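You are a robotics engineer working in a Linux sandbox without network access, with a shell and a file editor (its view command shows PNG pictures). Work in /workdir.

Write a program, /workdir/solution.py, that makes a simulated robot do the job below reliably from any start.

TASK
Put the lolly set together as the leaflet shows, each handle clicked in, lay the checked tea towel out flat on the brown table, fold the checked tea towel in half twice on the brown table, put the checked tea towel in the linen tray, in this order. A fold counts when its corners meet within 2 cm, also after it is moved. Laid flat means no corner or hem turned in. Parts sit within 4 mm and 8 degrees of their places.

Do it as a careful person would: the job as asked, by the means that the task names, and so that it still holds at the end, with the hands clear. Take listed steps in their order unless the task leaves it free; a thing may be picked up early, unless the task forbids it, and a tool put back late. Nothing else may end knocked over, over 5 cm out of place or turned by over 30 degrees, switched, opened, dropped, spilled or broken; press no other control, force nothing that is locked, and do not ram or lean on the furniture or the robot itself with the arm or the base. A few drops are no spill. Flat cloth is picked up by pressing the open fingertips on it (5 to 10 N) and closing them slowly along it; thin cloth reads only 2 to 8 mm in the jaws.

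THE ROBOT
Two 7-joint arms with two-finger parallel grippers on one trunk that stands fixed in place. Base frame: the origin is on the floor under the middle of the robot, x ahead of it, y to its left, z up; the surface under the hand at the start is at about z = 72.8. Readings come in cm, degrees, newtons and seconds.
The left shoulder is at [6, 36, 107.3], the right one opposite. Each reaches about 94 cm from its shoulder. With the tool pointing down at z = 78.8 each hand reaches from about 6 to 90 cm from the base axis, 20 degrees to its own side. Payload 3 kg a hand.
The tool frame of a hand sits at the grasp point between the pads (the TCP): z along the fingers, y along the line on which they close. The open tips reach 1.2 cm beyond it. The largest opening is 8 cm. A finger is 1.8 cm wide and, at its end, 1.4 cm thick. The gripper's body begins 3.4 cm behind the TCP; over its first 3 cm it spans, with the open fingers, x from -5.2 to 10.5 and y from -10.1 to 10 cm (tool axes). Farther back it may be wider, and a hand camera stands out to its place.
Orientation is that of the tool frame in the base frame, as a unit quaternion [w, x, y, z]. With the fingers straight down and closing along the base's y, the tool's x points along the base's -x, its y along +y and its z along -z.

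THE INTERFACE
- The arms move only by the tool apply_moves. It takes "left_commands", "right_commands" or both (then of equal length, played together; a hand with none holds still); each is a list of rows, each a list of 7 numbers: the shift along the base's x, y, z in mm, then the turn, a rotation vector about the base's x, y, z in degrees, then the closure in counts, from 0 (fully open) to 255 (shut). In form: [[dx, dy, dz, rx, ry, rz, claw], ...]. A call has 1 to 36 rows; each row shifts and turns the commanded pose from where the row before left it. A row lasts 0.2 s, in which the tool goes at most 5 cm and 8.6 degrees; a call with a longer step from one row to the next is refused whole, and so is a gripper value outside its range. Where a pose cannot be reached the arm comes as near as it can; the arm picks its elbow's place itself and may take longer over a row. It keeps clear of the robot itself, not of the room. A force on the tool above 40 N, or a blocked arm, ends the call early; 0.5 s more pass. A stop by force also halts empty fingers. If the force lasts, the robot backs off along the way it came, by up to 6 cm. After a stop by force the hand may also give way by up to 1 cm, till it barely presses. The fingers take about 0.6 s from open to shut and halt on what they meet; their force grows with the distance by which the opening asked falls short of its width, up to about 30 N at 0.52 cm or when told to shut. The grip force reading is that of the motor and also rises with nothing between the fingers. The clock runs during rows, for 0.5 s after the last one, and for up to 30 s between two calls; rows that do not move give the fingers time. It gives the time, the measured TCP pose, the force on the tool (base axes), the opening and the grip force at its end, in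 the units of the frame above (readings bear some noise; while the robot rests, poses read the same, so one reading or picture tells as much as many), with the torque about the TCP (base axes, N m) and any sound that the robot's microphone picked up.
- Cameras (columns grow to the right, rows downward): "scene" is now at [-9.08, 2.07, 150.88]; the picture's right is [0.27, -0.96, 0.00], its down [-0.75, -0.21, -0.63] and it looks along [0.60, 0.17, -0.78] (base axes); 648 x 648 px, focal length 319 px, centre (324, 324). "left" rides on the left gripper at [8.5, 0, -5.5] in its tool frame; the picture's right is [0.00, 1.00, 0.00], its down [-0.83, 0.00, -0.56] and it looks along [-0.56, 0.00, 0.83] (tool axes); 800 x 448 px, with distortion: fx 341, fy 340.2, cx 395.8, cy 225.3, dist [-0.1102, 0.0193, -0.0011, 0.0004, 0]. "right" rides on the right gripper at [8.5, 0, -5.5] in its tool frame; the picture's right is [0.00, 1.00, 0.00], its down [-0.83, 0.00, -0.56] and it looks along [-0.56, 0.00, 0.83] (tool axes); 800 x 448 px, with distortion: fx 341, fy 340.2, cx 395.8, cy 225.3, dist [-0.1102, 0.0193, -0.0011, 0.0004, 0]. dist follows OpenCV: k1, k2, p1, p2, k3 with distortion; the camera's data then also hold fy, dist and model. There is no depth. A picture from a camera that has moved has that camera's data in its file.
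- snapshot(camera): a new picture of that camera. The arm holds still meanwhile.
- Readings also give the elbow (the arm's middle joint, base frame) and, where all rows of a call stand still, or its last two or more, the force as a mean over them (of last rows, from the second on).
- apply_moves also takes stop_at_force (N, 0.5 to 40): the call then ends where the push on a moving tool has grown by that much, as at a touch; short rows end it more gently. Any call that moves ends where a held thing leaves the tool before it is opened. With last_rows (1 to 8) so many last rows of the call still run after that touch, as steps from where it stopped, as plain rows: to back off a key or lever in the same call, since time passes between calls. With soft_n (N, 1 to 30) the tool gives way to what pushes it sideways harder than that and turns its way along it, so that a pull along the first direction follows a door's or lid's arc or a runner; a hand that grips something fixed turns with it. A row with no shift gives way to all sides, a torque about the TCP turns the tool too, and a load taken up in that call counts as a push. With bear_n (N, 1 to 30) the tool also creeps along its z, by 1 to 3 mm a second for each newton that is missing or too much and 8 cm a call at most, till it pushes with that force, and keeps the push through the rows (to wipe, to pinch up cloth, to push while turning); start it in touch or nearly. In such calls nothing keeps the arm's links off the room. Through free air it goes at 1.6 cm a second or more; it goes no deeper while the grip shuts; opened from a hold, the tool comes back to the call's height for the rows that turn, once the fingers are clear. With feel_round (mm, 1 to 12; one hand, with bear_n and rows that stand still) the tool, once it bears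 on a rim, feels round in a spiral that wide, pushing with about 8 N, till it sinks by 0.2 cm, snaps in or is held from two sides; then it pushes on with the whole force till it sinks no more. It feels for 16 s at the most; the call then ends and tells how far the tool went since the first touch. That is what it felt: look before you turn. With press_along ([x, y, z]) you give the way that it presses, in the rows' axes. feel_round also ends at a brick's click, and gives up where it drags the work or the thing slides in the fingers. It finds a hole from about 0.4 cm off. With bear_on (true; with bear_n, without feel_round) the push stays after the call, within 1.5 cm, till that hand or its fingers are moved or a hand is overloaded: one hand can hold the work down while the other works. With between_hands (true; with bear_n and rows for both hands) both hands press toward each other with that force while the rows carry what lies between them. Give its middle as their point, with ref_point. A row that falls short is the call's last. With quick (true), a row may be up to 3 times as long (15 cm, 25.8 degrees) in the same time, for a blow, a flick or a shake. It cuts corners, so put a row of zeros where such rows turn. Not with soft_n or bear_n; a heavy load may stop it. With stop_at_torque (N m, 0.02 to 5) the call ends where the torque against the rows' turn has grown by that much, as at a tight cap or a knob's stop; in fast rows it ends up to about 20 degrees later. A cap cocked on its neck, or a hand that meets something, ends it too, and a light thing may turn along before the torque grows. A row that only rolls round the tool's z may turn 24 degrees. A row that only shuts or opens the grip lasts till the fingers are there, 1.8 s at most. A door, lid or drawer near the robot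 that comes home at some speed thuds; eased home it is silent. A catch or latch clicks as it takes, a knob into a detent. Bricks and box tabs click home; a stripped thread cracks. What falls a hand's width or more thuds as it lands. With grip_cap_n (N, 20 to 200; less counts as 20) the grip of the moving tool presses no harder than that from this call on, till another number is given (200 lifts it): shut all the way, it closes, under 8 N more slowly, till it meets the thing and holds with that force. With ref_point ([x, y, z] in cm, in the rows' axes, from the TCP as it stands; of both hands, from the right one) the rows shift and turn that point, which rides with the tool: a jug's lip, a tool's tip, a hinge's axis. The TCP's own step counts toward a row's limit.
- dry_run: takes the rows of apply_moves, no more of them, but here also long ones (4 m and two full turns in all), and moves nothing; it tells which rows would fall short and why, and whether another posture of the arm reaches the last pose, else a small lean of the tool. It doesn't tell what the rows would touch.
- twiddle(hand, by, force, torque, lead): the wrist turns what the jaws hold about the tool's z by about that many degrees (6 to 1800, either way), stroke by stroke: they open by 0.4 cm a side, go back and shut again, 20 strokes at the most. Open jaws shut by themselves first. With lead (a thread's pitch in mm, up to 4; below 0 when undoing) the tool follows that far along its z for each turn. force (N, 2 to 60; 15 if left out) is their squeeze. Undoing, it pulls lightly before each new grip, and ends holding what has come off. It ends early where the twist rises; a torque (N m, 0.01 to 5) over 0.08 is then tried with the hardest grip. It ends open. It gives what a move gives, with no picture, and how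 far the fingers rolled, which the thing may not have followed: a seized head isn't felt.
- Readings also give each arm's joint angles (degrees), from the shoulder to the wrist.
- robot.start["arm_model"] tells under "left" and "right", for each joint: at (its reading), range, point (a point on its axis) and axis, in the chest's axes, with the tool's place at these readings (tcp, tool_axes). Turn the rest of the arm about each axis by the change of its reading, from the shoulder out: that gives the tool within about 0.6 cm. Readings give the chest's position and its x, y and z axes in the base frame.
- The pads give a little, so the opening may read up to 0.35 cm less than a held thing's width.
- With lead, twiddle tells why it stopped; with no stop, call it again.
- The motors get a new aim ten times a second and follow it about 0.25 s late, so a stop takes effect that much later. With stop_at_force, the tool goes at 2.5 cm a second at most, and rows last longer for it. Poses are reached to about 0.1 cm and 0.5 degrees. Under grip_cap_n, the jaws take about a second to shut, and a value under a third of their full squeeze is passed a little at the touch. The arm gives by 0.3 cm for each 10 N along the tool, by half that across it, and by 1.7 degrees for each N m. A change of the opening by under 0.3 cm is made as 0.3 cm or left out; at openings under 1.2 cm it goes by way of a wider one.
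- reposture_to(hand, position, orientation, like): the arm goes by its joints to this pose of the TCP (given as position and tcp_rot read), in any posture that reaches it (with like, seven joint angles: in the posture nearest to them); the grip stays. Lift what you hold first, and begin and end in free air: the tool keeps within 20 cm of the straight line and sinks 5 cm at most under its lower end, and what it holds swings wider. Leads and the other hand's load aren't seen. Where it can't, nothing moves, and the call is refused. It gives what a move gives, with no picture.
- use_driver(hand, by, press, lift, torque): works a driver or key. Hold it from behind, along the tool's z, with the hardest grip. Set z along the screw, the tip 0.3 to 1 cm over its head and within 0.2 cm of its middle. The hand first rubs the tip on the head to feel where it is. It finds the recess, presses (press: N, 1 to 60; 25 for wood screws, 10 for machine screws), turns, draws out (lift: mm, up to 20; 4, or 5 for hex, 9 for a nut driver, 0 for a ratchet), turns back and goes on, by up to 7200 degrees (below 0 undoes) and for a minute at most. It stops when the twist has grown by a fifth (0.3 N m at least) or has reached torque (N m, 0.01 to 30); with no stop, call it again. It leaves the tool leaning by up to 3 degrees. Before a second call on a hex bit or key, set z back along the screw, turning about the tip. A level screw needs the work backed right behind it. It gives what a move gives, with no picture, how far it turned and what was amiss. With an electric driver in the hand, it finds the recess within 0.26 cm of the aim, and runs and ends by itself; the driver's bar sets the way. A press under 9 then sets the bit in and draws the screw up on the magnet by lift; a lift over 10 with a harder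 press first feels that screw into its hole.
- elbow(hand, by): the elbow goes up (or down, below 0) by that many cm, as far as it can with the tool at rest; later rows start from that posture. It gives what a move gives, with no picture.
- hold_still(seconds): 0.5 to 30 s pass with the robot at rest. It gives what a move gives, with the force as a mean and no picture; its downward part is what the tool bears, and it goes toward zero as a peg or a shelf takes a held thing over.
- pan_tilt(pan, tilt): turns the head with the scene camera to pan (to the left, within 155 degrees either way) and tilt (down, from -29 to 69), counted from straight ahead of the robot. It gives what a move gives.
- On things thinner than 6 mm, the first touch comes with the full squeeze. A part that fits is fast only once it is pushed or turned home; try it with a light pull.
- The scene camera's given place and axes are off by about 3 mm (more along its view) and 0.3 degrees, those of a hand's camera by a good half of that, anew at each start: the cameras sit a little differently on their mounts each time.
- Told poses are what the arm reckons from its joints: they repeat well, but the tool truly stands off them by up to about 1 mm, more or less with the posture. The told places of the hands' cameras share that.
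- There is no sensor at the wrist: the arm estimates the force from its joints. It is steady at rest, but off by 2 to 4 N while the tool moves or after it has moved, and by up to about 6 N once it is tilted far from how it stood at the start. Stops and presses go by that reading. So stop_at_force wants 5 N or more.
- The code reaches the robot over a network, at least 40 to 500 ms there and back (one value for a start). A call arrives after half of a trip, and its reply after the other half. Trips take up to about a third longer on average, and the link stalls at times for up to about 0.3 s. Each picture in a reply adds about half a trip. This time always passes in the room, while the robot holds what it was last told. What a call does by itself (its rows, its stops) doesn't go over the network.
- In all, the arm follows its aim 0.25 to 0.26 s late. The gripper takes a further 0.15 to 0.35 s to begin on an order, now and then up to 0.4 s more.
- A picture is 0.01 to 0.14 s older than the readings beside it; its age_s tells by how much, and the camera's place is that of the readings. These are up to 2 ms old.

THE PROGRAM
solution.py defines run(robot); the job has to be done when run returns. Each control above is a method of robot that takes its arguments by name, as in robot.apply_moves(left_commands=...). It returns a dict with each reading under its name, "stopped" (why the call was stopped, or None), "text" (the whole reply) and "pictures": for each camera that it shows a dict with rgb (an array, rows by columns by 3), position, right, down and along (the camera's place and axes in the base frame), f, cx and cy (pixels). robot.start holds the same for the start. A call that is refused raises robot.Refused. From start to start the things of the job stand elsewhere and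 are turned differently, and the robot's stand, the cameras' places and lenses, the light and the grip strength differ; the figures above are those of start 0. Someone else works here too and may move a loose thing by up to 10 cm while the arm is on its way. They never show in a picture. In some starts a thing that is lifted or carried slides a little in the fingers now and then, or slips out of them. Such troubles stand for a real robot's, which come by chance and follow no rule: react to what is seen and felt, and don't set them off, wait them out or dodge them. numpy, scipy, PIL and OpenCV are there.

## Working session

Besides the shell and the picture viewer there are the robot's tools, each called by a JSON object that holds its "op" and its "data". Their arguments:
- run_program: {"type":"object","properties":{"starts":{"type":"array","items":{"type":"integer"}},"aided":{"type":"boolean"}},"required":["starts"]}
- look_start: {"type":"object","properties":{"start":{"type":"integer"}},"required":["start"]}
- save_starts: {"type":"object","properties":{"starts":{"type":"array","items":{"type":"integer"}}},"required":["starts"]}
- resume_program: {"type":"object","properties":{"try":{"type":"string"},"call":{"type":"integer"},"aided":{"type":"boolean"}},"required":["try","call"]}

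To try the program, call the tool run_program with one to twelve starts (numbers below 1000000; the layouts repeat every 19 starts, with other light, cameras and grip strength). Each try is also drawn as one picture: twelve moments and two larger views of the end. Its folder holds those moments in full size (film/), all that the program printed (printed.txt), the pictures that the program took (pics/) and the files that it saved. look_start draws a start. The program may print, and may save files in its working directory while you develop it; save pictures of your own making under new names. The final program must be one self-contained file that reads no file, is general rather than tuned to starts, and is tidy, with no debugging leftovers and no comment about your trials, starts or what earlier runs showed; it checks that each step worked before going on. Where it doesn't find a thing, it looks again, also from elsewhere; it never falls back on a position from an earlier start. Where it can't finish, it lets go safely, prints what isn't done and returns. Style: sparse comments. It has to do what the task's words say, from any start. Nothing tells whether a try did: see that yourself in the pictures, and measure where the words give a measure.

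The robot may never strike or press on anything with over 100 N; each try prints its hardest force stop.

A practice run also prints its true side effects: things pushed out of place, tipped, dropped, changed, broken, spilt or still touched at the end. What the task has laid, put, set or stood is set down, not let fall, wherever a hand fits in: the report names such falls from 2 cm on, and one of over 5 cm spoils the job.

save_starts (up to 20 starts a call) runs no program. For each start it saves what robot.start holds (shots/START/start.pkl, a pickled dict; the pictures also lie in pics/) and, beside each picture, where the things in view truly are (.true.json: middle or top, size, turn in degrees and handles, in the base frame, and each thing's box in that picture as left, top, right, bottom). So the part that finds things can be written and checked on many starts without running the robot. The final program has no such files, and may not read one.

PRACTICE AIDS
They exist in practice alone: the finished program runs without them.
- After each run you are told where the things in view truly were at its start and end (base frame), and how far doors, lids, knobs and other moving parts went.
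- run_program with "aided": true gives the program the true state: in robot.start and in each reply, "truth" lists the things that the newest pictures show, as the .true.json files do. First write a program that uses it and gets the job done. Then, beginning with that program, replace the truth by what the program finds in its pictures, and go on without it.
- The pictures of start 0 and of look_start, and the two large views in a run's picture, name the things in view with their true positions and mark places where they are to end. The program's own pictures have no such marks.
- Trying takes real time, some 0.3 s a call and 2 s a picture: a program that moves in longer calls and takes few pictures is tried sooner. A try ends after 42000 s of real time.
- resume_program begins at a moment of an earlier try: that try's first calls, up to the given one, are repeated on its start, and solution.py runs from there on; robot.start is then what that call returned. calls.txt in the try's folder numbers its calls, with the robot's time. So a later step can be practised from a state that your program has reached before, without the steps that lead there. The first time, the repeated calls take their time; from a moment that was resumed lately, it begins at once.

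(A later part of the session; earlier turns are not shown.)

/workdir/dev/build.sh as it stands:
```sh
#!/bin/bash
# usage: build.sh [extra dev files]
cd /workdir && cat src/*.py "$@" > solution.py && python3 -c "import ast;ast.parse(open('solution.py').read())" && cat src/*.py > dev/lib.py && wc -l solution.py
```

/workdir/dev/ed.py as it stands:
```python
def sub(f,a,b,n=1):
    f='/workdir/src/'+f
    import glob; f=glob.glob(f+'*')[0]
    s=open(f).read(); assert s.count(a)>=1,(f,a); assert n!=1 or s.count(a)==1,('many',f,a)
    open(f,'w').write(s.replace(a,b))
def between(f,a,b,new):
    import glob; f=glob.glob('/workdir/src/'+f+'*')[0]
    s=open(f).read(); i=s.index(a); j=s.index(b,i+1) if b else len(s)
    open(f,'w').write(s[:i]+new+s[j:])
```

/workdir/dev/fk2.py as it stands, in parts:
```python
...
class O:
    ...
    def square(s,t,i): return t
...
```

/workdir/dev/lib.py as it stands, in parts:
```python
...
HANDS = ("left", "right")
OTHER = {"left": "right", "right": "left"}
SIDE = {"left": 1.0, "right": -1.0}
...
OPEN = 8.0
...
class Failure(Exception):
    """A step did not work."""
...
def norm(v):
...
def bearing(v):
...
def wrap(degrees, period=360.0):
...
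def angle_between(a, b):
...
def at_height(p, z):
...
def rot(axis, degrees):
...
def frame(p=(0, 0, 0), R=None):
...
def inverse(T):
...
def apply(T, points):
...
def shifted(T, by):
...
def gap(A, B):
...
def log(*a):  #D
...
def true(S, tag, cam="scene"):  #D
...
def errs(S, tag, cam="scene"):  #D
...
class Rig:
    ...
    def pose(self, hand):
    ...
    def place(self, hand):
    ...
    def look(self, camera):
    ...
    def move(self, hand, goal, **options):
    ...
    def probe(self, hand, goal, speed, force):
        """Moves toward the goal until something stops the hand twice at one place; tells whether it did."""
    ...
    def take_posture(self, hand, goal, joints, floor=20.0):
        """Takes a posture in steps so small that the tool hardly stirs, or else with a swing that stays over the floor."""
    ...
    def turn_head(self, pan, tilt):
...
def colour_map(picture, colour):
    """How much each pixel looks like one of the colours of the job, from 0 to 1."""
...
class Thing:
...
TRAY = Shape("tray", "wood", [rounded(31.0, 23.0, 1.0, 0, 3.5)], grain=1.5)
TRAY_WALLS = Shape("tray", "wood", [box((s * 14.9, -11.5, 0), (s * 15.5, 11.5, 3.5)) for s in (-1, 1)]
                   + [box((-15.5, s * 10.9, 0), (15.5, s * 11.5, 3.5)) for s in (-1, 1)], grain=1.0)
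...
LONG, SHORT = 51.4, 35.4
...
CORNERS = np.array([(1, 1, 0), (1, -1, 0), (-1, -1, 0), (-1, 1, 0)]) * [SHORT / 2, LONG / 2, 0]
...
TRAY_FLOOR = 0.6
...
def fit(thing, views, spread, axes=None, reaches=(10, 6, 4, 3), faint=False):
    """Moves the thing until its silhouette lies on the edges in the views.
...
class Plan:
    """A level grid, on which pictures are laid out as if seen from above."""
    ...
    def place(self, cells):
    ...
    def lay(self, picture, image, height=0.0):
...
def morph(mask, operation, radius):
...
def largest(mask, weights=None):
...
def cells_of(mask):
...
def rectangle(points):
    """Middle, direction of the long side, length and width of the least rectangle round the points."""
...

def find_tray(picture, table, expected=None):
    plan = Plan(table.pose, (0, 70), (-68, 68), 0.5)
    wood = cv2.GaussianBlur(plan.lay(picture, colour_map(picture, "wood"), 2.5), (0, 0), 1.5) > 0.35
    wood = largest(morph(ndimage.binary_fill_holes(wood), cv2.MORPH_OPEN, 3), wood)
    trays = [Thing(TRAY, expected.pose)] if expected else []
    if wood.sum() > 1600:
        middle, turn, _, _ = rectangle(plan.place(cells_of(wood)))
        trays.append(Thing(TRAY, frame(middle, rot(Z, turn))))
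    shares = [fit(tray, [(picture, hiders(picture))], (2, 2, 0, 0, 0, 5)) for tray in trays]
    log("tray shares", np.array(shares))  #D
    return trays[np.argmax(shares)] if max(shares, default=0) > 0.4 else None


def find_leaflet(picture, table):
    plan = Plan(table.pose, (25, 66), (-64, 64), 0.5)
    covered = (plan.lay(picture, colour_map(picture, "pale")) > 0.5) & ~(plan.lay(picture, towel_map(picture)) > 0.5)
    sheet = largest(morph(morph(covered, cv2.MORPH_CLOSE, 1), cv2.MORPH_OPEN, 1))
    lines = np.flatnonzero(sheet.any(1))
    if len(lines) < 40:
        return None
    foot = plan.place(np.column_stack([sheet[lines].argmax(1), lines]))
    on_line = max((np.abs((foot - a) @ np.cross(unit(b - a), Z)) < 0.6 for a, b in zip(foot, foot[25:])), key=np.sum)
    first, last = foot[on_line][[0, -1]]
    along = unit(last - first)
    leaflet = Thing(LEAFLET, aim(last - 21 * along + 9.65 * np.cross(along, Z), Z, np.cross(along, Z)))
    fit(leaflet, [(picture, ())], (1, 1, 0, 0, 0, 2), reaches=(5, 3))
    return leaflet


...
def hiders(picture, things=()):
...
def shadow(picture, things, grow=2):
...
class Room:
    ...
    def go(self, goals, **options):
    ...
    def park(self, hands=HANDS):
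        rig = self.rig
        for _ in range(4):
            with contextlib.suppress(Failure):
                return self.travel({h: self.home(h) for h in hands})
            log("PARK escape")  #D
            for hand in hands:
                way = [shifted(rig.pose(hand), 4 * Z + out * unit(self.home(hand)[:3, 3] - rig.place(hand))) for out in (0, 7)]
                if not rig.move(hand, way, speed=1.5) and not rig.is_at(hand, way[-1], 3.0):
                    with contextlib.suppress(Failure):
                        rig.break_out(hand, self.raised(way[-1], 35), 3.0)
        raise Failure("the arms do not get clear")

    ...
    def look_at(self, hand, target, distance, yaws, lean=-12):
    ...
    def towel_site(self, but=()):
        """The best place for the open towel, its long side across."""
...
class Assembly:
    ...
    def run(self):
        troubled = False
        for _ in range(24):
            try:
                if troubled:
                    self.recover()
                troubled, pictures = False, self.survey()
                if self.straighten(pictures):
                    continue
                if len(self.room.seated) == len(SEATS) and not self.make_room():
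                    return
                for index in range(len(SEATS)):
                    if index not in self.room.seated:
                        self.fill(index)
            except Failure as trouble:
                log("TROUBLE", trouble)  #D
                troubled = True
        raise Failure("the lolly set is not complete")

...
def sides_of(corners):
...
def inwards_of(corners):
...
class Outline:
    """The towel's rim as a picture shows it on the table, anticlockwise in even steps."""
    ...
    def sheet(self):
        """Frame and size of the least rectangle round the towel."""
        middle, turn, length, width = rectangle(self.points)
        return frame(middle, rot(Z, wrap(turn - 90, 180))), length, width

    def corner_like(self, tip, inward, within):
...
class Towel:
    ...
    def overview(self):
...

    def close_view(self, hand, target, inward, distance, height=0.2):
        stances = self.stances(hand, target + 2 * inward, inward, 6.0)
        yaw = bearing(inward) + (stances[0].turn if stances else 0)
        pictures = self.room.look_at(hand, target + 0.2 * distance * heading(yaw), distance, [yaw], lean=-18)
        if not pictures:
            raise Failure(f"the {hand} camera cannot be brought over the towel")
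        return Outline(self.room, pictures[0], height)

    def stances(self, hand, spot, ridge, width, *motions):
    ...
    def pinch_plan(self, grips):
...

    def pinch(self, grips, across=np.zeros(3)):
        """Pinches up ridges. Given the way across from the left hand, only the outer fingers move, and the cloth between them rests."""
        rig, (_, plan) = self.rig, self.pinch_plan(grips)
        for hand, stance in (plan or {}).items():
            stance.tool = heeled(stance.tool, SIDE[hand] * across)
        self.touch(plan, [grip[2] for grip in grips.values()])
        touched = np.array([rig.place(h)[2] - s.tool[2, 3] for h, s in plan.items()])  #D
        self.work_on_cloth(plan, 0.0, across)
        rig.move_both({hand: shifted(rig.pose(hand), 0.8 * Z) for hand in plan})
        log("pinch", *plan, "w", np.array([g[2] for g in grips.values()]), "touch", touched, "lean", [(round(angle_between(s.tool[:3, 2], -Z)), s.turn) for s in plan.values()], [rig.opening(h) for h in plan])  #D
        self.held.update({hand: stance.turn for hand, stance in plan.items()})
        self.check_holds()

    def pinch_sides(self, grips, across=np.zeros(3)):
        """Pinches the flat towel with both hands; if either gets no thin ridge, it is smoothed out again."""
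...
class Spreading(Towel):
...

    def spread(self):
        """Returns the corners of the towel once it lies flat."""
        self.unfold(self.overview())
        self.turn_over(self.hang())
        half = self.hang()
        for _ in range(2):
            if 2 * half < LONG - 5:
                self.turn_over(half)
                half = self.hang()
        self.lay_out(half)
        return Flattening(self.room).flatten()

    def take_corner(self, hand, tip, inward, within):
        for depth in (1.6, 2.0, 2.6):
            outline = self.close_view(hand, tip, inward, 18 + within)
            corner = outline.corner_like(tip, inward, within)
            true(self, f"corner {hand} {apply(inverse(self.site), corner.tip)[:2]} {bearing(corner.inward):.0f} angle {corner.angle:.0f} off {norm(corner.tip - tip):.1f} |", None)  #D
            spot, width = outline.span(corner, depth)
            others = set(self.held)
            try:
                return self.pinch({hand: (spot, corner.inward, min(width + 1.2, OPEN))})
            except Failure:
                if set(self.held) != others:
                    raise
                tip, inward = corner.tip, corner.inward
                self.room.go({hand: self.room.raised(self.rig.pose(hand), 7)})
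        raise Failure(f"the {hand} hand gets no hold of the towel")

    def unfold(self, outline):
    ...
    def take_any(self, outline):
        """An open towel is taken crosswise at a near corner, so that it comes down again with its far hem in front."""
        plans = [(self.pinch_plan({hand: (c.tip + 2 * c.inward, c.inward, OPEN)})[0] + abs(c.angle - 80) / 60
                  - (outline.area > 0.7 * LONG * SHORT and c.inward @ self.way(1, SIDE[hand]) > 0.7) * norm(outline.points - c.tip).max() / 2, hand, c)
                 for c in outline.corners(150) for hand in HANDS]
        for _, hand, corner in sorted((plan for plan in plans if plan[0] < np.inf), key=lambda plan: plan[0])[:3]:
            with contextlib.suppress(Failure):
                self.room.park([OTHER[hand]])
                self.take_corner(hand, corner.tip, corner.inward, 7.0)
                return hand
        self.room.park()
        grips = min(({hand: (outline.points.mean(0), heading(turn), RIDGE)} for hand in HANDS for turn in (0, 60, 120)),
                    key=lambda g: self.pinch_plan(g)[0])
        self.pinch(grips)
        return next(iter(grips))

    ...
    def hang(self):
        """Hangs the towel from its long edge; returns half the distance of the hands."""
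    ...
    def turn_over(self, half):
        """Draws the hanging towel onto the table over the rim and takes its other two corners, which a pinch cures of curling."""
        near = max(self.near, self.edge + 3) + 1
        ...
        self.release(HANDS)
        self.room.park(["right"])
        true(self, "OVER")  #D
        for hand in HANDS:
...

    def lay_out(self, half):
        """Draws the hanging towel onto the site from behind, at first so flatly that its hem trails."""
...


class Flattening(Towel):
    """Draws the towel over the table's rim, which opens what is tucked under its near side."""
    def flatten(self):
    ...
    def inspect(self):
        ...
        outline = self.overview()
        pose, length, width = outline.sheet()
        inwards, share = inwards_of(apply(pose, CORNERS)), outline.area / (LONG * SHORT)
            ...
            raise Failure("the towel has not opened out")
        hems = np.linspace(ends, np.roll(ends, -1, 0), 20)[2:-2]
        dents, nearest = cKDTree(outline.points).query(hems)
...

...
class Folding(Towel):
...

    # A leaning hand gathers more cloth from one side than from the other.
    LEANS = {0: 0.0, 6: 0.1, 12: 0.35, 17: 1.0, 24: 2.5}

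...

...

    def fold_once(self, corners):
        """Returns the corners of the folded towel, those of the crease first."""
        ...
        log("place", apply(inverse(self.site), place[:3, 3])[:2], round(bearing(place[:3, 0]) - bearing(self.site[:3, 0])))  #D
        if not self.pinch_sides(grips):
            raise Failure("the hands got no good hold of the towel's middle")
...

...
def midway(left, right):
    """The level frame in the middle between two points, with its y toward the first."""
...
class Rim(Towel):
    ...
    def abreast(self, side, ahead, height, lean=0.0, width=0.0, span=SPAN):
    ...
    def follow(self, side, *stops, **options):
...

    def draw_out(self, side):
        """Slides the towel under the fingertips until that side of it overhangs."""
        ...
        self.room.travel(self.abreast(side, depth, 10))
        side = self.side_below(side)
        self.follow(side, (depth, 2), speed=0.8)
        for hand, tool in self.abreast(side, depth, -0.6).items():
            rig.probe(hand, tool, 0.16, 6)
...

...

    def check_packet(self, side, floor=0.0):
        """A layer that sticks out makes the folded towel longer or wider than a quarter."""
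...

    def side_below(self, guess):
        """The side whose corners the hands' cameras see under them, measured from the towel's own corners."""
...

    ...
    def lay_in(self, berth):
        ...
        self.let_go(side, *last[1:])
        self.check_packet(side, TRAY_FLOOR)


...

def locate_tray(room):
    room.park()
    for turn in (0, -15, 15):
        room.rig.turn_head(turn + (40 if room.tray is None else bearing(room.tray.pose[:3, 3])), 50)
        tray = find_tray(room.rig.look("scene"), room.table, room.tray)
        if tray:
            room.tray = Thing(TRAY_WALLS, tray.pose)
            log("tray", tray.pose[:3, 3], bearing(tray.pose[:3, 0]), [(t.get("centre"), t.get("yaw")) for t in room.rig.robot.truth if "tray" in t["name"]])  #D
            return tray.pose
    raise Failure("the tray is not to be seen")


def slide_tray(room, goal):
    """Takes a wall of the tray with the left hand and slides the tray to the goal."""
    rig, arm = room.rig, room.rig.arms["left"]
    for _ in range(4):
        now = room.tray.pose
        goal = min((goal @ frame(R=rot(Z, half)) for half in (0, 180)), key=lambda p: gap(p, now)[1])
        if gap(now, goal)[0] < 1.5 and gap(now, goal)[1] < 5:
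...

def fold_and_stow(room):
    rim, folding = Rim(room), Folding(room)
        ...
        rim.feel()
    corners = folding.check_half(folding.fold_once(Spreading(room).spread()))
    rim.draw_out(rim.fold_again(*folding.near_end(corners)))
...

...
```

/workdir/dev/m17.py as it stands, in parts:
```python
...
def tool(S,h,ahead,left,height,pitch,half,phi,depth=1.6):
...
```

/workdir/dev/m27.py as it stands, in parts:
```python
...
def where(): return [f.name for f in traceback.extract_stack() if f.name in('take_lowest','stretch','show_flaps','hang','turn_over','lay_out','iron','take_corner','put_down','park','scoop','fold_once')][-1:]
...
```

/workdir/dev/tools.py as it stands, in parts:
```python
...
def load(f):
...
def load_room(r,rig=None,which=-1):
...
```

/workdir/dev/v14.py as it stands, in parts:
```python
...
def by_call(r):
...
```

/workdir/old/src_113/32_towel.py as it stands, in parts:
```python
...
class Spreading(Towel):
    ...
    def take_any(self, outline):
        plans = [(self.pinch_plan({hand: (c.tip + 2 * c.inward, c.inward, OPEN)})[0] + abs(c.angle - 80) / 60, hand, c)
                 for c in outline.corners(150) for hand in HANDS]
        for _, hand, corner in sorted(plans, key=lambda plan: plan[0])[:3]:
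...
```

```bash
cd /workdir && cat > dev/t36.py <<'E'
import glob,re,sys,numpy as np
np.set_printoptions(precision=1,suppress=True,linewidth=200)
for f in sorted(glob.glob('/workdir/runs/1[1-9][0-9]_start*/log.txt')):
    if int(f.split('/')[3].split('_')[0])<int(sys.argv[1]): continue
    st={}
    for l in open(f):
        c=re.findall(r'(?<= )(-?[\d.]+),(-?[\d.]+),(-?[\d.]+)(?= )',l)
        if len(c)<4: continue
        c=np.array(c[:4],float); w=l.split('] ',1)[1].split()[0]
        if w=='measured': st['m']=c
        if w=='up': st={'flat':st.get('m')}
        if w=='FOLD1': st['f1']=c
        if w=='FOLD2': st['f2']=c
        if w=='SUCCESS' and 'f2' in st and 'f1' in st:
            k=np.argmax(c[:,2]); D=lambda c:(np.linalg.norm(c[:,None]-c,axis=2).max().round(1),np.linalg.norm(c[:,None,:2]-c[:,:2],axis=2).max().round(1))
            print(f.split('/')[3].replace('start',''),'far' if st['flat'][k,0]>0 else 'near','flat',st['flat'][k,2],'f1',st['f1'][k,2],'f2',st['f2'][k,2],'%.1f/%.1f'%D(st['f2']),'end',np.sort(c[:,2]-c[:,2].min()),'%.1f/%.1f'%D(c))
E
python3 dev/t36.py 113
```

```text
114_26 near flat 1.6 f1 1.8 f2 2.0 2.5/1.8 end [0.  0.3 0.4 1.7] 2.0/1.4
114_47 far flat 0.4 f1 0.3 f2 0.9 2.9/2.8 end [0.  0.2 0.7 0.8] 3.5/3.4
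115_42 near flat 0.0 f1 0.1 f2 0.1 1.2/1.1 end [0.  0.2 0.4 0.5] 1.1/1.1
115_42 near flat 0.0 f1 0.7 f2 0.8 1.7/0.8 end [0.  0.9 1.  1.3] 1.4/0.8
115_43 near flat 0.5 f1 0.1 f2 0.7 2.2/2.2 end [0.  0.  0.4 0.6] 2.2/2.2
117_58 near flat 0.1 f1 -0.0 f2 0.7 1.4/1.3 end [0.  0.6 0.9 0.9] 1.1/1.1
117_58 near flat 0.1 f1 0.3 f2 0.7 1.3/0.8 end [0.  0.4 0.6 0.7] 0.8/0.7
117_61 near flat 0.1 f1 0.2 f2 -0.1 0.8/0.7 end [0.  0.1 0.3 0.4] 0.8/0.8
117_63 near flat 0.1 f1 0.2 f2 0.7 1.7/1.7 end [0.  0.  0.2 0.2] 2.2/2.2
117_64 near flat 0.0 f1 0.0 f2 -0.3 0.9/0.9 end [0.  0.1 0.1 0.4] 1.1/1.1
117_69 near flat 0.5 f1 0.8 f2 1.5 2.8/1.6 end [0.  0.2 0.5 1. ] 1.9/1.7
117_72 near flat 0.1 f1 0.2 f2 0.6 1.3/1.2 end [0.  0.4 0.5 0.7] 0.9/0.8
117_73 near flat 0.3 f1 0.1 f2 0.4 1.1/0.9 end [0.  0.3 0.4 0.5] 1.9/1.9
117_74 near flat 0.0 f1 0.1 f2 0.6 1.7/1.3 end [0.  0.2 0.5 0.7] 1.5/1.4
117_75 near flat 0.6 f1 0.5 f2 0.7 1.3/0.7 end [0.  0.1 0.3 0.9] 1.0/0.8
118_76 near flat 1.2 f1 1.1 f2 1.2 1.7/1.4 end [0.  0.1 0.3 1.7] 1.8/1.1
118_79 near flat 1.4 f1 1.4 f2 1.3 2.4/1.4 end [0.  0.3 0.5 1.4] 1.4/1.1
118_84 far flat 0.1 f1 0.2 f2 0.2 1.1/1.1 end [0.  0.1 0.3 0.5] 0.7/0.7
118_85 near flat 0.0 f1 0.5 f2 1.0 1.8/1.7 end [0.  0.1 0.6 0.8] 1.4/1.4
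118_87 near flat 0.7 f1 0.2 f2 1.0 1.5/1.5 end [0.  0.  0.  0.7] 2.1/2.1
118_89 near flat 0.1 f1 0.3 f2 0.3 1.3/1.2 end [0.  0.2 0.3 0.4] 1.4/1.3
118_90 near flat 2.3 f1 2.7 f2 2.1 3.4/2.1 end [0.  0.1 0.8 3.1] 3.4/1.7
```

```bash
cd /workdir && cat > dev/t37.py <<'E'
import glob,re,sys,numpy as np
np.set_printoptions(precision=1,suppress=True,linewidth=200)
N=[];F=[]
for f in sorted(glob.glob('/workdir/runs/1[0-9][0-9]_start*/log.txt')):
    if int(f.split('/')[3].split('_')[0])<int(sys.argv[1]): continue
    st={}
    for l in open(f):
        c=re.findall(r'(?<= )(-?[\d.]+),(-?[\d.]+),(-?[\d.]+)(?= )',l)
        if len(c)<4: continue
        c=np.array(c[:4],float); w=l.split('] ',1)[1].split()[0]
        if w=='measured': st['m']=c; st['n']=l.split()[0]
        if w=='FOLD1' and 'm' in st:
            m=st['m']; near=m[:,0]<m[:,0].mean(); N+=list(m[near,2]); F+=list(m[~near,2])
            if m[:,2].max()>0.9: print(f.split('/')[3],st['n'],'near',m[near,2],'far',m[~near,2],'f1',c[near,2],c[~near,2],re.findall(r'\d\d:([\d.]+)',l))
print(np.sort(N)); print(np.sort(F))
E
python3 dev/t37.py 110
```

```text
111_start22 [452 near [0.  1.3] far [0.  0.5] f1 [0.  1.3] [0.  0.5] ['2.0', '1.7']
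114_start26 [804 near [1.8 0.1] far [0.1 0.1] f1 [1.8 0.1] [0.1 0.1] ['3.6', '2.3']
114_start38 [834 near [0.4 0.9] far [0.1 1.4] f1 [0.4 0.9] [0.1 1.4] ['1.9', '0.9']
115_start39 [521 near [1.5 0.1] far [0.1 0.1] f1 [1.5 0.1] [0.1 0.1] ['1.8', '1.6']
115_start43 [835 near [1.4 0.4] far [0.2 0. ] f1 [1.4 0.4] [0.2 0. ] ['1.4', '3.0']
115_start57 [733 near [1.  0.4] far [0.1 0.1] f1 [1.  0.4] [0.1 0.1] ['1.1', '1.3']
117_start65 [510 near [0.4 0. ] far [2.2 0. ] f1 [0.4 0. ] [2.2 0. ] ['0.7', '2.2']
117_start73 [989 near [1.5 0.1] far [0.1 0.1] f1 [1.5 0.1] [0.1 0.1] ['1.5', '2.8']
117_start74 [632 near [0.1 0.1] far [1. 0.] f1 [0.1 0.1] [1. 0.] ['0.5', '1.4']
118_start76 [502 near [0.1 1.1] far [0.1 0.2] f1 [0.1 1.1] [0.1 0.2] ['1.0', '1.0']
118_start79 [620 near [0.  1.4] far [0.  0.4] f1 [0.  1.4] [0.  0.4] ['1.5', '1.4']
118_start80 [643 near [1.5 0.1] far [0.6 0.1] f1 [1.5 0.1] [0.6 0.1] ['1.4', '0.9']
118_start90 [805 near [2.7 0.4] far [0. 0.] f1 [2.7 0.4] [0. 0.] ['1.1', '3.2']
[0.  0.  0.  0.  0.  0.  0.  0.  0.  0.  0.  0.  0.  0.  0.  0.  0.1 0.1 0.1 0.1 0.1 0.1 0.1 0.1 0.1 0.1 0.1 0.1 0.1 0.1 0.1 0.1 0.1 0.1 0.1 0.1 0.1 0.1 0.1 0.1 0.1 0.1 0.1 0.1 0.1 0.1 0.1 0.1 0.1
 0.1 0.1 0.1 0.2 0.2 0.2 0.2 0.2 0.2 0.2 0.2 0.2 0.2 0.2 0.2 0.2 0.2 0.3 0.3 0.3 0.3 0.3 0.3 0.3 0.4 0.4 0.4 0.4 0.4 0.4 0.4 0.4 0.5 0.5 0.5 0.5 0.5 0.5 0.5 0.6 0.6 0.6 0.6 0.7 0.7 0.7 0.7 0.8 0.9
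 1.  1.1 1.3 1.4 1.4 1.5 1.5 1.5 1.8 2.7]
[-0.   0.   0.   0.   0.   0.  -0.  -0.  -0.   0.   0.   0.   0.   0.  -0.  -0.  -0.   0.   0.   0.   0.   0.   0.  -0.   0.   0.   0.1  0.1  0.1  0.1  0.1  0.1  0.1  0.1  0.1  0.1  0.1  0.1  0.1
  0.1  0.1  0.1  0.1  0.1  0.1  0.1  0.1  0.1  0.1  0.1  0.1  0.1  0.1  0.1  0.1  0.1  0.1  0.1  0.1  0.1  0.2  0.2  0.2  0.2  0.2  0.2  0.2  0.2  0.2  0.2  0.2  0.2  0.2  0.2  0.2  0.3  0.3  0.3
  0.3  0.3  0.3  0.3  0.3  0.3  0.3  0.3  0.4  0.4  0.4  0.4  0.5  0.5  0.5  0.5  0.6  0.6  0.7  0.7  0.7  0.7  0.8  0.9  0.9  0.9  0.9  1.   1.4  2.2]
```

```bash
cd /workdir/dev && cat t26.py | head -40; OUT=1 BOX=0,0,800,448 COLS=3 python3 v14.py 520 "\] PACKET" left,right 118_start90 118_start76:1 118_start87 118_start79:1
```

```text
from v4 import *
for d in sorted(glob.glob(f'/workdir/runs/{sys.argv[1]}_start*')):
    r=d.split('/')[-1]; room=load_room(r); num=numbered(r); room.hidden=lambda p:shadow(p,hiders(p),3); ins=0
    for l in open(d+'/log.txt'):
        if '] tray [' in l:
            v=[float(x) for x in re.findall(r'-?\d+\.?\d*',l.split('] tray')[1])[:4]]; T=frame(v[:3],rot(Z,v[3]+90))
            if T[0,0]<0: T=T@frame(R=rot(Z,180))
        if '] inside' in l: ins=1
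        if 'PACKET' in l and ins:
            ins=0; n=float(l.split()[1][:-1])+2.5; o=[]
            for cam in HANDS:
                p=load(num[max(k for k in num if k<=n and cam in num[k])]); p.table=room.table; p.opening=4
                H=apply(inverse(T),Outline(room,p,1.1).hems); H=H[SIDE[cam]*H[:,1]>7]; o+=[H[:,0].min(),H[:,0].max(),np.abs(H[:,1]).max()]
            print(r,np.round(o,1),l.split('max')[1][:4])
```

View /workdir/dev/a.png

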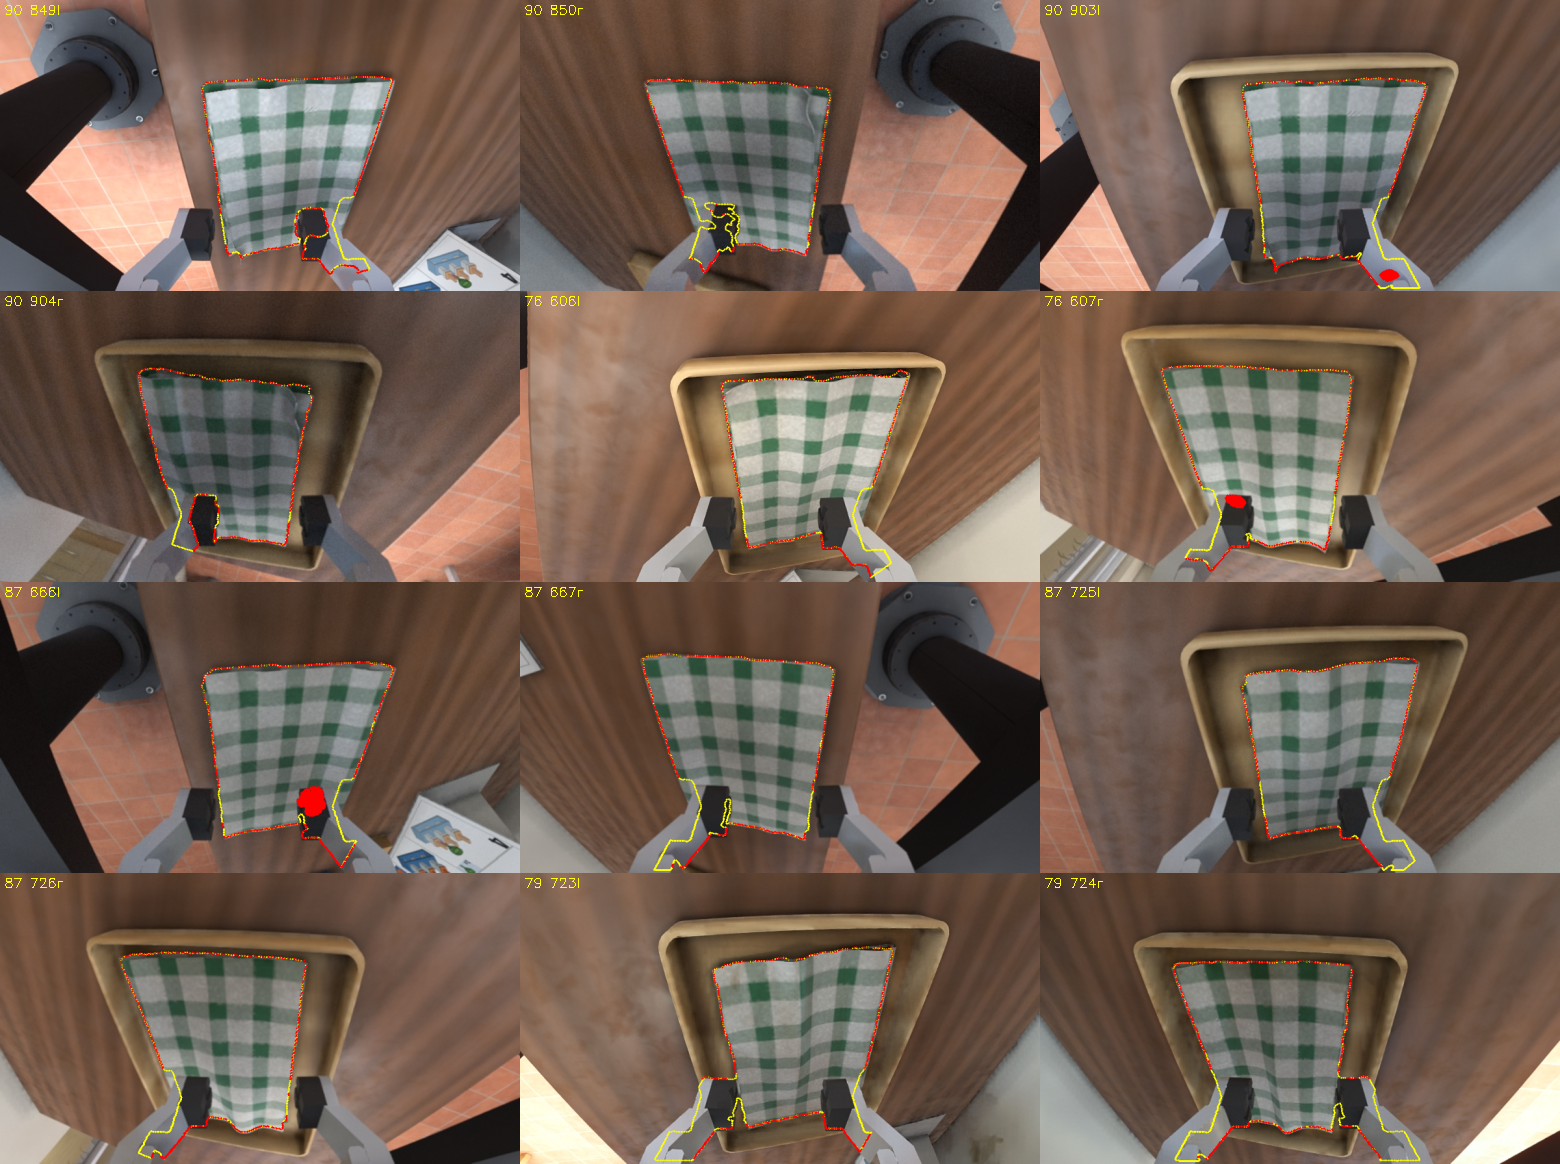

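```bash
cd /workdir/dev && cat > t38.py <<'E'
from v14 import *
for d in sorted(sum([glob.glob(f'/workdir/runs/{n}_start*') for n in sys.argv[1:]],[])):
    r=d.split('/')[-1]
    L=[l for l in open(d+'/log.txt')]
    if not any('PACKET' in l for l in L): continue
    room=load_room(r); num=by_call(r); room.hidden=lambda p:shadow(p,hiders(p),3); ins=0; site=room.towel_site()
    for l in L:
        if '] inside' in l: ins=1
        if 'PACKET' in l:
            n=int(l.split()[0][1:]); P={}
            for cam in HANDS:
                p=load(num[max(k for k in num if k<=n and cam in num[k].split('/')[-1])]); p.table=room.table; p.opening=4; P[cam]=p
            side=midway(*(at_height(P[h].tool[:3,3],room.z) for h in HANDS))
            H={h:apply(inverse(side),Outline(room,P[h],0.5+0.6*ins).hems) for h in HANDS}
            c=np.array(re.findall(r'(?<= )(-?[\d.]+),(-?[\d.]+),(-?[\d.]+)(?= )',l)[:4],float)
            if len(c)<4: ins=0; continue
            cs=apply(inverse(side)@site,c); hems='left' if cs[:,1].mean()>0 else 'right'; s=SIDE[hems]
            own=H[hems][s*H[hems][:,1]>7]; x0=own[:,0].min(); opp=H[OTHER[hems]]
            a=(s*own[own[:,0]<x0+4,1]).max(); b=(s*opp[opp[:,0]<x0+4,1]).max()
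            print(r,'tray' if ins else 'tabl','h %.1f'%(c[:,2].max()-.6*ins),'max %.1f'%norm(c[:,None]-c).max(),'spike %.1f'%(b-a), 'ptp',np.ptp(cs,axis=0).round(1), l.split('PACKET')[1].split('|')[0]); ins=0
E
python3 t38.py 114 115 117 118 | sed 's/start//' | sort -k8 -n
```

```text
Traceback (most recent call last):
  File "/workdir/dev/t38.py", line 6, in <module>
    room=load_room(r); num=by_call(r); room.hidden=lambda p:shadow(p,hiders(p),3); ins=0; site=room.towel_site()
                                                                                               ~~~~~~~~~~~~~~~^^
  File "/workdir/dev/lib.py", line 1271, in towel_site
    reach = np.max([self.rig.arms[h].span(apply(self.table.pose, corners[:, k])) for k, h in enumerate(HANDS)], 0)
                    ^^^^^^^^^^^^^
AttributeError: 'NoneType' object has no attribute 'arms'
```

```bash
cd /workdir/dev && sed -i 's/; site=room.towel_site()//; s/cs=apply(inverse(side)@site,c); hems=.*; s=SIDE\[hems\]/cs=c; hems=hems if ins else ("left" if abs(c[:,1].mean()-B[1])<abs(c[:,1].mean()-B[3]) else "right"); s=SIDE[hems]/' t38.py && sed -i "s/        if '\] inside' in l: ins=1/        if '] inside' in l: ins=1\n        if '] below' in l: B=[float(x) for x in re.findall(r'-?\\\\d+\\\\.?\\\\d*',l.split('below')[1])[:4]]/" t38.py && python3 t38.py 114 115 117 118 | sed 's/start//' | sort -k8 -n
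```

```text
114_47 tray h 0.8 max 3.5 spike -0.1 ptp [2.1 2.7 0.8]  [17.26 17.59] 26.3 
115_43 tray h 0.7 max 2.3 spike 0.2 ptp [1.5 1.7 0.5]  [16.68 17.45] 26.5 
115_43 tabl h 0.8 max 2.2 spike 0.4 ptp [1.1 1.9 0.3]  [18.72 19.25] 27.0 
118_87 tray h 0.9 max 2.1 spike 0.4 ptp [1.2 1.7 0.8]  [17.08 17.99] 26.5 
114_47 tabl h 1.3 max 3.1 spike 0.5 ptp [1.8 2.3 1.3]  [19.1  18.78] 26.3 
118_79 tray h 1.1 max 1.4 spike 0.6 ptp [0.3 1.1 1.1]  [16.64 17.63] 26.3 
118_87 tabl h 1.2 max 1.6 spike 0.6 ptp [1.  1.2 1.1]  [19.02 18.77] 26.7 
117_64 tabl h 0.4 max 1.1 spike 0.7 ptp [0.6 0.9 0.4]  [18.19 18.43] 26.6 
117_74 tabl h 0.7 max 1.3 spike 0.7 ptp [0.4 1.2 0.7]  [18.3  18.35] 26.5 
118_84 tabl h 0.7 max 1.3 spike 0.8 ptp [0.8 1.  0.5]  [18.81 18.42] 26.2 
118_89 tabl h 0.4 max 1.3 spike 0.8 ptp [0.7 1.1 0.3]  [18.74 18.64] 26.6 
117_63 tray h 0.6 max 2.2 spike 0.9 ptp [2.  1.  0.5]  [17.12 16.71] 26.3 
117_64 tray h 0.7 max 1.1 spike 0.9 ptp [0.6 0.9 0.4]  [16.95 16.89] 26.4 
117_72 tabl h 0.8 max 1.3 spike 0.9 ptp [0.8 0.9 0.7]  [18.55 18.87] 26.2 
115_42 tabl h 0.5 max 1.1 spike 1.0 ptp [0.7 0.9 0.5]  [18.01 18.6 ] 26.4 
118_76 tabl h 1.6 max 1.7 spike 1.1 ptp [0.6 1.2 1.5]  [18.69 19.02] 26.5 
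115_42 tray h 0.4 max 1.1 spike 1.2 ptp [0.6 0.9 0.4]  [16.64 17.  ] 26.2 
117_63 tabl h 0.9 max 1.6 spike 1.2 ptp [1.2 1.1 0.8]  [19.05 18.4 ] 26.1 
117_72 tray h 0.6 max 1.0 spike 1.2 ptp [0.5 0.9 0.5]  [17.41 16.2 ] 26.3 
117_73 tabl h 0.6 max 0.9 spike 1.2 ptp [0.8 0.7 0.5]  [18.1  18.67] 26.3 
118_79 tabl h 1.4 max 1.7 spike 1.3 ptp [0.4 1.3 1.4]  [18.27 18.53] 26.4 
117_73 tray h 0.6 max 2.2 spike 1.4 ptp [1.9 1.4 0.5]  [17.01 16.48] 26.1 
117_74 tray h 0.8 max 1.5 spike 1.4 ptp [0.6 1.4 0.8]  [16.53 16.55] 26.2 
117_75 tray h 1.0 max 1.0 spike 1.4 ptp [0.4 0.8 0.9]  [16.  16.6] 26.4 
118_76 tray h 1.9 max 1.9 spike 1.4 ptp [0.5 1.  1.8]  [17.83 18.26] 26.2 
118_80 tabl h 1.9 max 1.9 spike 1.4 ptp [0.9 0.5 1.8]  [18.43 18.99] 26.5 
117_75 tabl h 1.3 max 1.3 spike 1.5 ptp [0.3 0.7 1.2]  [18.44 18.06] 26.4 
118_84 tray h 0.6 max 0.7 spike 1.5 ptp [0.6 0.4 0.5]  [17.45 18.44] 26.1 
118_85 tray h 1.0 max 1.5 spike 1.5 ptp [0.7 1.4 0.8]  [17.58 18.19] 26.4 
117_58 tabl h 1.0 max 1.2 spike 1.6 ptp [0.5 1.2 1. ]  [18.3  18.06] 26.2 
118_89 tray h 0.6 max 1.4 spike 1.6 ptp [1.  1.1 0.5]  [16.8 17.2] 26.4 
117_61 tabl h 0.6 max 0.8 spike 1.7 ptp [0.5 0.5 0.5]  [18.09 18.44] 26.5 
117_69 tray h 1.2 max 1.9 spike 1.7 ptp [1.2 1.2 0.8]  [17.22 16.94] 26.4 
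117_58 tray h 1.1 max 1.0 spike 1.8 ptp [0.3 0.8 0.8]  [16.62 16.24] 26.3 
117_61 tray h 0.5 max 0.9 spike 1.8 ptp [0.3 0.7 0.4]  [17.01 16.61] 26.4 
117_58 tabl h 1.2 max 1.1 spike 1.9 ptp [0.3 0.8 0.9]  [18.2  18.19] 26.2 
117_58 tray h 1.0 max 1.2 spike 2.0 ptp [0.3 1.1 1. ]  [16.83 16.43] 26.4 
118_90 tabl h 2.1 max 2.6 spike 2.0 ptp [1.8 0.9 1.9]  [18.28 18.27] 26.6 
117_69 tabl h 1.5 max 1.9 spike 2.2 ptp [1.1 1.3 1.3]  [18.21 17.86] 26.6 
118_85 tabl h 1.6 max 2.0 spike 2.2 ptp [0.8 1.4 1.5]  [18.83 18.57] 26.2 
115_39 tabl h 2.2 max 2.1 spike 2.3 ptp [0.7 0.7 2.1]  [17.89 18.64] 26.1 
115_42 tabl h 1.7 max 1.7 spike 2.3 ptp [0.3 0.6 1.7]  [18.23 18.07] 26.3 
114_26 tabl h 2.3 max 2.3 spike 2.5 ptp [1.3 2.  1.9]  [18.29 18.03] 26.3 
115_42 tray h 1.8 max 1.8 spike 2.6 ptp [0.3 0.6 1.8]  [16.99 16.22] 26.2 
114_26 tray h 2.2 max 2.0 spike 2.7 ptp [1.  1.2 1.7]  [16.56 15.94] 26.5 
118_90 tray h 3.5 max 3.1 spike 5.3 ptp [1.3 0.8 2.9]  [17.53 17.12] 26.7 
```

```bash
cd /workdir/dev && cat > e.py <<'E'
from ed import *
# outline ends
sub('30','''        """Frame and size of the least rectangle round the towel."""
        middle, turn, length, width = rectangle(self.points)
        return frame(middle, rot(Z, wrap(turn - 90, 180))), length, width
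''','''        """The corners of the open towel, the far ones first, and the ways from them into the cloth."""
        middle, turn, length, width = rectangle(self.points)
        bounds = apply(frame(middle, rot(Z, wrap(turn - 90, 180))), np.sign(CORNERS) * [width, length, 0] / 2)
        tips = np.argmin(self.points @ inwards_of(bounds).T, axis=0)
        return np.where(self.sure[tips, None], self.points[tips], bounds), inwards_of(bounds)
''')
sub('32','''    def close_view(self''','''    def lies_open(self, outline):
        return outline.area > 0.58 * LONG * SHORT and angle_between(outline.sheet()[1][2], self.way(1, 1)) < 35

    def close_view(self''')
between('33','''        pose, length, width = outline.sheet()''','''        hems = np.linspace(ends''','''        ends, inwards = outline.sheet()
        corners = np.array([outline.square(*corner) for corner in zip(ends, inwards)])
        true(self, f"SHEET {outline.area / (LONG * SHORT):.2f} sides {sides_of(corners)} at {apply(inverse(self.site), corners.mean(0))[:2]} |", None)  #D
        if not self.lies_open(outline):
            raise Failure("the towel has not opened out")
''')
between('32','''    def spread(self):''','''    def take_corner(''','''    def spread(self, afresh):
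        """Returns the corners of the towel once it lies flat."""
        outline = self.overview()
        if self.lies_open(outline) and not afresh:
            self.take_near_hem(outline)
        else:
            self.unfold(outline)
        half = self.hang()
        for _ in range(3):
            self.turn_over(half)
            half = self.hang()
            if 2 * half > LONG - 5:
                self.lay_out(half)
                return Flattening(self.room).flatten()
        raise Failure("a corner of the towel stays tucked in")

    def take_near_hem(self, outline):
        ends, inwards = outline.sheet()
        true(self, f"OVER {outline.area / (LONG * SHORT):.2f} {sides_of(ends)} |", None)  #D
        if not self.lies_open(outline):
            raise Failure("the towel has not opened out")
        for hand, k in zip(HANDS, (3, 2)):
            self.take_corner(hand, ends[k], inwards[k], 10.0)

''')
between('32','''        """An open towel is taken crosswise''','''                 for c in outline.corners(150) for hand''','''        plans = [(self.pinch_plan({hand: (c.tip + 2 * c.inward, c.inward, OPEN)})[0] + abs(c.angle - 80) / 60, hand, c)
''')
between('32','''        self.room.park(["right"])
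        true(self, "OVER")''','''    def lay_out''','''        self.take_near_hem(self.overview())

''')
# pinch with a given plan
sub('32','''    def pinch(self, grips, across=np.zeros(3)):''','''    def pinch(self, grips, across=np.zeros(3), plan=None):''')
sub('32','''        rig, (_, plan) = self.rig, self.pinch_plan(grips)
''','''        rig, plan = self.rig, plan or self.pinch_plan(grips)[1]
''')
sub('34','''24: 2.5}''','''24: 2.5, 35: 4.0}''')
sub('34','''    def fold_once(self''','''    def take_middle(self, grips):
        """If the near hand has to lean out of the other arm's way, it does so after its pinch."""
        hand = min(HANDS, key=lambda h: grips[h][0][0])
        leaning = self.pinch_plan(grips)[1][hand]
        upright = next(s for s in self.stances(hand, *grips[hand]) if s.turn == leaning.turn)
        if gap(upright.tool, leaning.tool)[1] > 10:
            self.room.park([OTHER[hand]])
            self.pinch({hand: grips.pop(hand)}, plan={hand: upright})
            self.room.go({hand: shifted(leaning.tool, 0.8 * Z)}, speed=0.5, turn=3.0)
            self.rig.take_posture(hand, self.rig.pose(hand), leaning.joints)
        return self.pinch_sides(grips)

    def fold_once(self''')
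sub('34','''        if not self.pinch_sides(grips):''','''        if not self.take_middle(grips):''')
# rim
sub('35','''            side = self.side_below(side)
            slide =''','''            with contextlib.suppress(Failure):
                side = self.side_below(side)
            slide =''')
sub('35','''    def draw_out(self, side):''','''    def smooth_corners(self, side):
        """Strokes the towel's own corners outward and presses them flat."""
        way = [self.abreast(side, ahead, height, span=span)[self.hems] for ahead, span, height in ((4.6, 8.6, 1.1), (1.2, 11.8, 1.1))]
        self.rig.move(self.hems, way, speed=0.7, settle=0)
        self.rig.probe(self.hems, shifted(way[-1], -1.7 * Z), 0.16, 6)
        errs(self, f"pressed {self.tips(self.hems)[2] - self.room.z:.2f} |", None)  #D
        self.rig.move(self.hems, shifted(way[-1], 2 * Z), speed=1.0, settle=0)

    def draw_out(self, side):''')
sub('35','''        self.follow(side, (depth, 2), speed=0.8)
''','''        self.smooth_corners(side)
        self.follow(side, (depth, 2), speed=0.8)
        errs(self, "SMOOTHED", self.hems)  #D
''')
between('35','''    def check_packet(''','''    def side_below(''','''    def check_packet(self, side, floor=0.0, highest=np.inf):
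        """A layer that sticks out makes the folded towel longer or wider than a quarter.

        From across the towel its corners seem to lie the farther out the higher they are: too little
        shows that the upper ones fall short, too much that one stands up.
        """
        seen = {h: apply(inverse(side), Outline(self.room, self.rig.look(h), floor + 0.5).hems) for h in HANDS}
        hems = {h: np.vstack([points[SIDE[h] * points[:, 1] > 7], 5 * X]) for h, points in seen.items()}
        lengths = np.array([np.ptp(points[:, 0]) for points in hems.values()])
        width, front = hems["left"][:, 1].max() - hems["right"][:, 1].min(), hems[self.hems][:, 0].min()
        reach = {h: np.max(SIDE[self.hems] * points[points[:, 0] < front + 4, 1], initial=0) for h, points in seen.items()}
        rise = reach[OTHER[self.hems]] - reach[self.hems]
        errs(self, f"PACKET {lengths} {width:.1f} {rise:.1f} |", None)  #D
        if lengths.max() > SHORT / 2 + 1.35 or lengths.min() < SHORT / 2 - 2.7 or abs(width - LONG / 2) > 1.5 or not 0.5 < rise < highest:
            raise Failure("the corners of the folded towel do not meet")

''')
sub('35','self.check_packet(side, TRAY_FLOOR)','self.check_packet(side, TRAY_FLOOR, 2.4)')
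# tray
between('36','def locate_tray(room):','def slide_tray','''def locate_tray(room):
    """Measures the tray with the left camera; if it is not where it was, the head looks for it."""
    room.park(["right"])
    for pan, least in ((40, 0.75), (25, 0.6), (55, 0.45), (40, 0.4)):
        if room.tray:
            tray = Thing(TRAY, room.tray.pose)
            share = fit(tray, [(p, hiders(p)) for p in room.look_at("left", tray.middle, 42, [0])], (2, 2, 0, 0, 0, 5))
            log("tray", tray.pose[:3, 3], bearing(tray.pose[:3, 0]), share, [(t.get("middle", t.get("top")), t.get("yaw")) for t in room.rig.robot.truth if "tray" in t["name"]])  #D
            if share > least:
                room.tray = Thing(TRAY_WALLS, tray.pose)
                return tray.pose
        room.park()
        room.rig.turn_head(pan, 50)
        room.tray = find_tray(room.rig.look("scene"), room.table) or room.tray
    raise Failure("the tray is not to be seen")


''')
between('16','def find_tray(','def find_leaflet','''def find_tray(picture, table):
    plan = Plan(table.pose, (0, 70), (-68, 68), 0.5)
    wood = cv2.GaussianBlur(plan.lay(picture, colour_map(picture, "wood"), 2.5), (0, 0), 1.5) > 0.35
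    wood = largest(morph(ndimage.binary_fill_holes(wood), cv2.MORPH_OPEN, 3), wood)
    if wood.sum() < 1600:
        return None
    middle, turn, _, _ = rectangle(plan.place(cells_of(wood)))
    tray = Thing(TRAY, frame(middle, rot(Z, turn)))
    return tray if fit(tray, [(picture, hiders(picture))], (2, 2, 0, 0, 0, 5)) > 0.4 else None


''')
sub('90','def fold_and_stow(room):','def fold_and_stow(room, afresh):')
sub('90','.spread())','.spread(afresh))')
sub('90','for _ in range(24):','for attempt in range(24):')
sub('90','            fold_and_stow(room)','            fold_and_stow(room, attempt % 3 == 0)')
E
python3 e.py && ./build.sh; grep -o '{[^{]*linen tray[^}]*}' ../shots/3/pics/000_scene.true.json; python3 -c "
import json
d=json.load(open('/workdir/shots/3/pics/000_scene.true.json'))
for t in (d if isinstance(d,list) else d.get('things',d.values())):
    if 'tray' in str(t): print(t)"; cat m27.py m28.py; cat par.sh; cat fk2.py
```

```text
2993 solution.py
{'name': 'tray', 'top': [53.4, 56.0, 72.9], 'size': [21.8, 29.8], 'yaw': -96.0}
from fk2 import *
import traceback
out=[]
def where(): return [f.name for f in traceback.extract_stack() if f.name in('take_lowest','stretch','show_flaps','hang','turn_over','lay_out','iron','take_corner','put_down','park','scoop','fold_once')][-1:]
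def lg(*a):
    t=' '.join(map(str,a)).strip()
    if a[0]=='pinch': out.append(''.join(f'({l},{t})' for l,t in a[-2] if l or t%180) or '.')
    elif t.startswith('SHORT'): out.append('SHORT'+str(where())+(t[5:150] if os.environ.get('V') else ''))
    elif t.split()[0] in('PARK','NO','MISSED','SWUNG'): out.append(t[:5]+str(where()))
lib.log=lg; lib.true=lambda *a:None
if __name__=='__main__':
  for st in map(int,sys.argv[1:]):
    room=ready(st,eval(os.environ.get('SH','(0,0,0)'))); S=Spreading(room); F=Flattening(room); out.clear(); t0=time.time(); rig=room.rig; r0=rig.robot.rep
    c=apply(S.site,CORNERS+(S.near+SHORT/2)*X+.2*Z); I=inwards_of(c); rng=np.random.default_rng(st+int(os.environ.get('SEED',0))*100)
    o=O(); o.area=LONG*SHORT; o.corners=lambda b:[Corner(*x,90) for x in zip(c,I)]; o.points=c
    O.corner_like=lambda s,tip,inward,w:Corner(tip,rot(Z,rng.normal()*15)@inward,90)
    def hl(h): O.points=np.array([at_height(S.tips(h),room.z)+3*S.way(0,SIDE[h])]); return 59
    S.hanging_length=hl; S.upper_flap=lambda o:HANDS[rng.integers(2)]
    def over(): S.turn_over(S.hang())
    try:
      for f in (lambda:S.unfold(o),over,lambda:S.lay_out(S.hang()),room.park,lambda:F.iron(c)): out.append('|'); f()
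    except Failure as e: out.append(str(e)+str([f.name+str(f.lineno) for f in traceback.extract_tb(e.__traceback__)][2:]))
    print(st,round(S.near-S.edge,1),*out,'rep',rig.robot.rep-r0,round(time.time()-t0),flush=True)
from m27 import *
import m27
Rim.check_packet=lambda *a:None
def lg2(*a):
    if a[0]=='  round': out.append('r'+' '.join('%d,%d'%tuple(q[1:]) for q in a[1:]))
    elif a[0]=='place': out.append('p%d'%a[-1])
    else: lg(*a)
lib.log=lg2
for st in map(int,sys.argv[1:]):
    room=ready(st,eval(os.environ.get('SH','(0,0,0)'))); S=Folding(room); R=Rim(room); out.clear(); t0=time.time(); rig=room.rig; r0=rig.robot.rep; home=room.tray.pose
    try:
        _,c=Flattening(room).close_ups(apply(S.site,CORNERS+(S.near+SHORT/2)*X))
        side,hm=S.near_end(S.check_half(S.fold_once(c))); side=R.fold_again(side,hm); R.draw_out(side); b=R.berth(); room.park(); slide_tray(room,b@frame(R=rot(Z,90)))
        R.lay_in(b); room.park(); slide_tray(room,home)
    except Failure as e: out.append(str(e)+str([f.name+str(f.lineno) for f in traceback.extract_tb(e.__traceback__)][1:]))
    print(st,*out,'rep',rig.robot.rep-r0,round(time.time()-t0),flush=True)
#!/bin/bash
export OMP_NUM_THREADS=1; cd /workdir/dev
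timeout 550 python3 $1 0 1 2 3 4 5 6 7 8 9 > /tmp/o1 2>&1 &
timeout 550 python3 $1 10 11 12 13 14 15 16 17 18 > /tmp/o2 2>&1; wait; cat /tmp/o1 /tmp/o2 | cut -c1-260
from fake import *
lib.LOGFILE[0]=open('/dev/null','w')
lib.tell=lib.true=lib.errs=lambda *a:None; lib.PAR={}
class O:
    def __init__(s,*a): pass
    def corner_like(s,tip,inward,w): return Corner(tip,inward,90)
    def span(s,c,d): return c.tip+d*c.inward,5
    def square(s,t,i): return t
    def reach(s,t,i): return 0
lib.Outline=O
def pr(s,h,g,*a): s.move(h,g); return False
Rig.probe=pr
lib.locate_tray=lambda room:room.park()
def take(s,hand,part,grasp,joints):
    s.room.travel({hand:backed(s.pick_pose(part,grasp),10)},{hand:joints}); s.rig.move(hand,s.pick_pose(part,grasp)); s.room.carried[hand]=part.shape,inverse(part.pose)@s.rig.pose(hand)
Assembly.take=take
def ready(st,shift=(0,0,0)):
    room=fake_room(st); room.loose=[]; rig=room.rig; rig.robot.floor={h:.2 for h in HANDS}
    for t in [room.table]+room.things(): t.pose=shifted(t.pose,np.array(shift,float))
    A=Assembly(room); room.seated={k:Thing(s,A.seat(k)) for k,(s,_) in enumerate(SEATS)}
    for _ in range(3):
        if not A.make_room(): break
        room.park()
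    room.tray=Thing(TRAY_WALLS,room.tray.pose); room.rim=room.rim_site(); room.heap=np.zeros((0,3))
    return room
def real(run):
    d=load_room(run).d; r=FakeRobot(0); r.start.update(d['start']); r.arms={h:Arm(r.start,h) for h in HANDS}
    r.q={h:np.array(r.start[h+'_joint angles']) for h in HANDS}; r.T={h:read_pose(r.start,h) for h in HANDS}
    rig=Rig(r); rig.mounts=d['mounts']; room=load_room(run,rig); room.park(); r.floor={h:.2 for h in HANDS}
    room.tray=Thing(TRAY_WALLS,room.tray.pose); room.rim=room.rim_site(); room.heap=np.zeros((0,3)); return room
FakeRobot.dry_run=lambda s,**k:dict(text='every row is in reach')
O.bound=lambda s,t,*w:t
```

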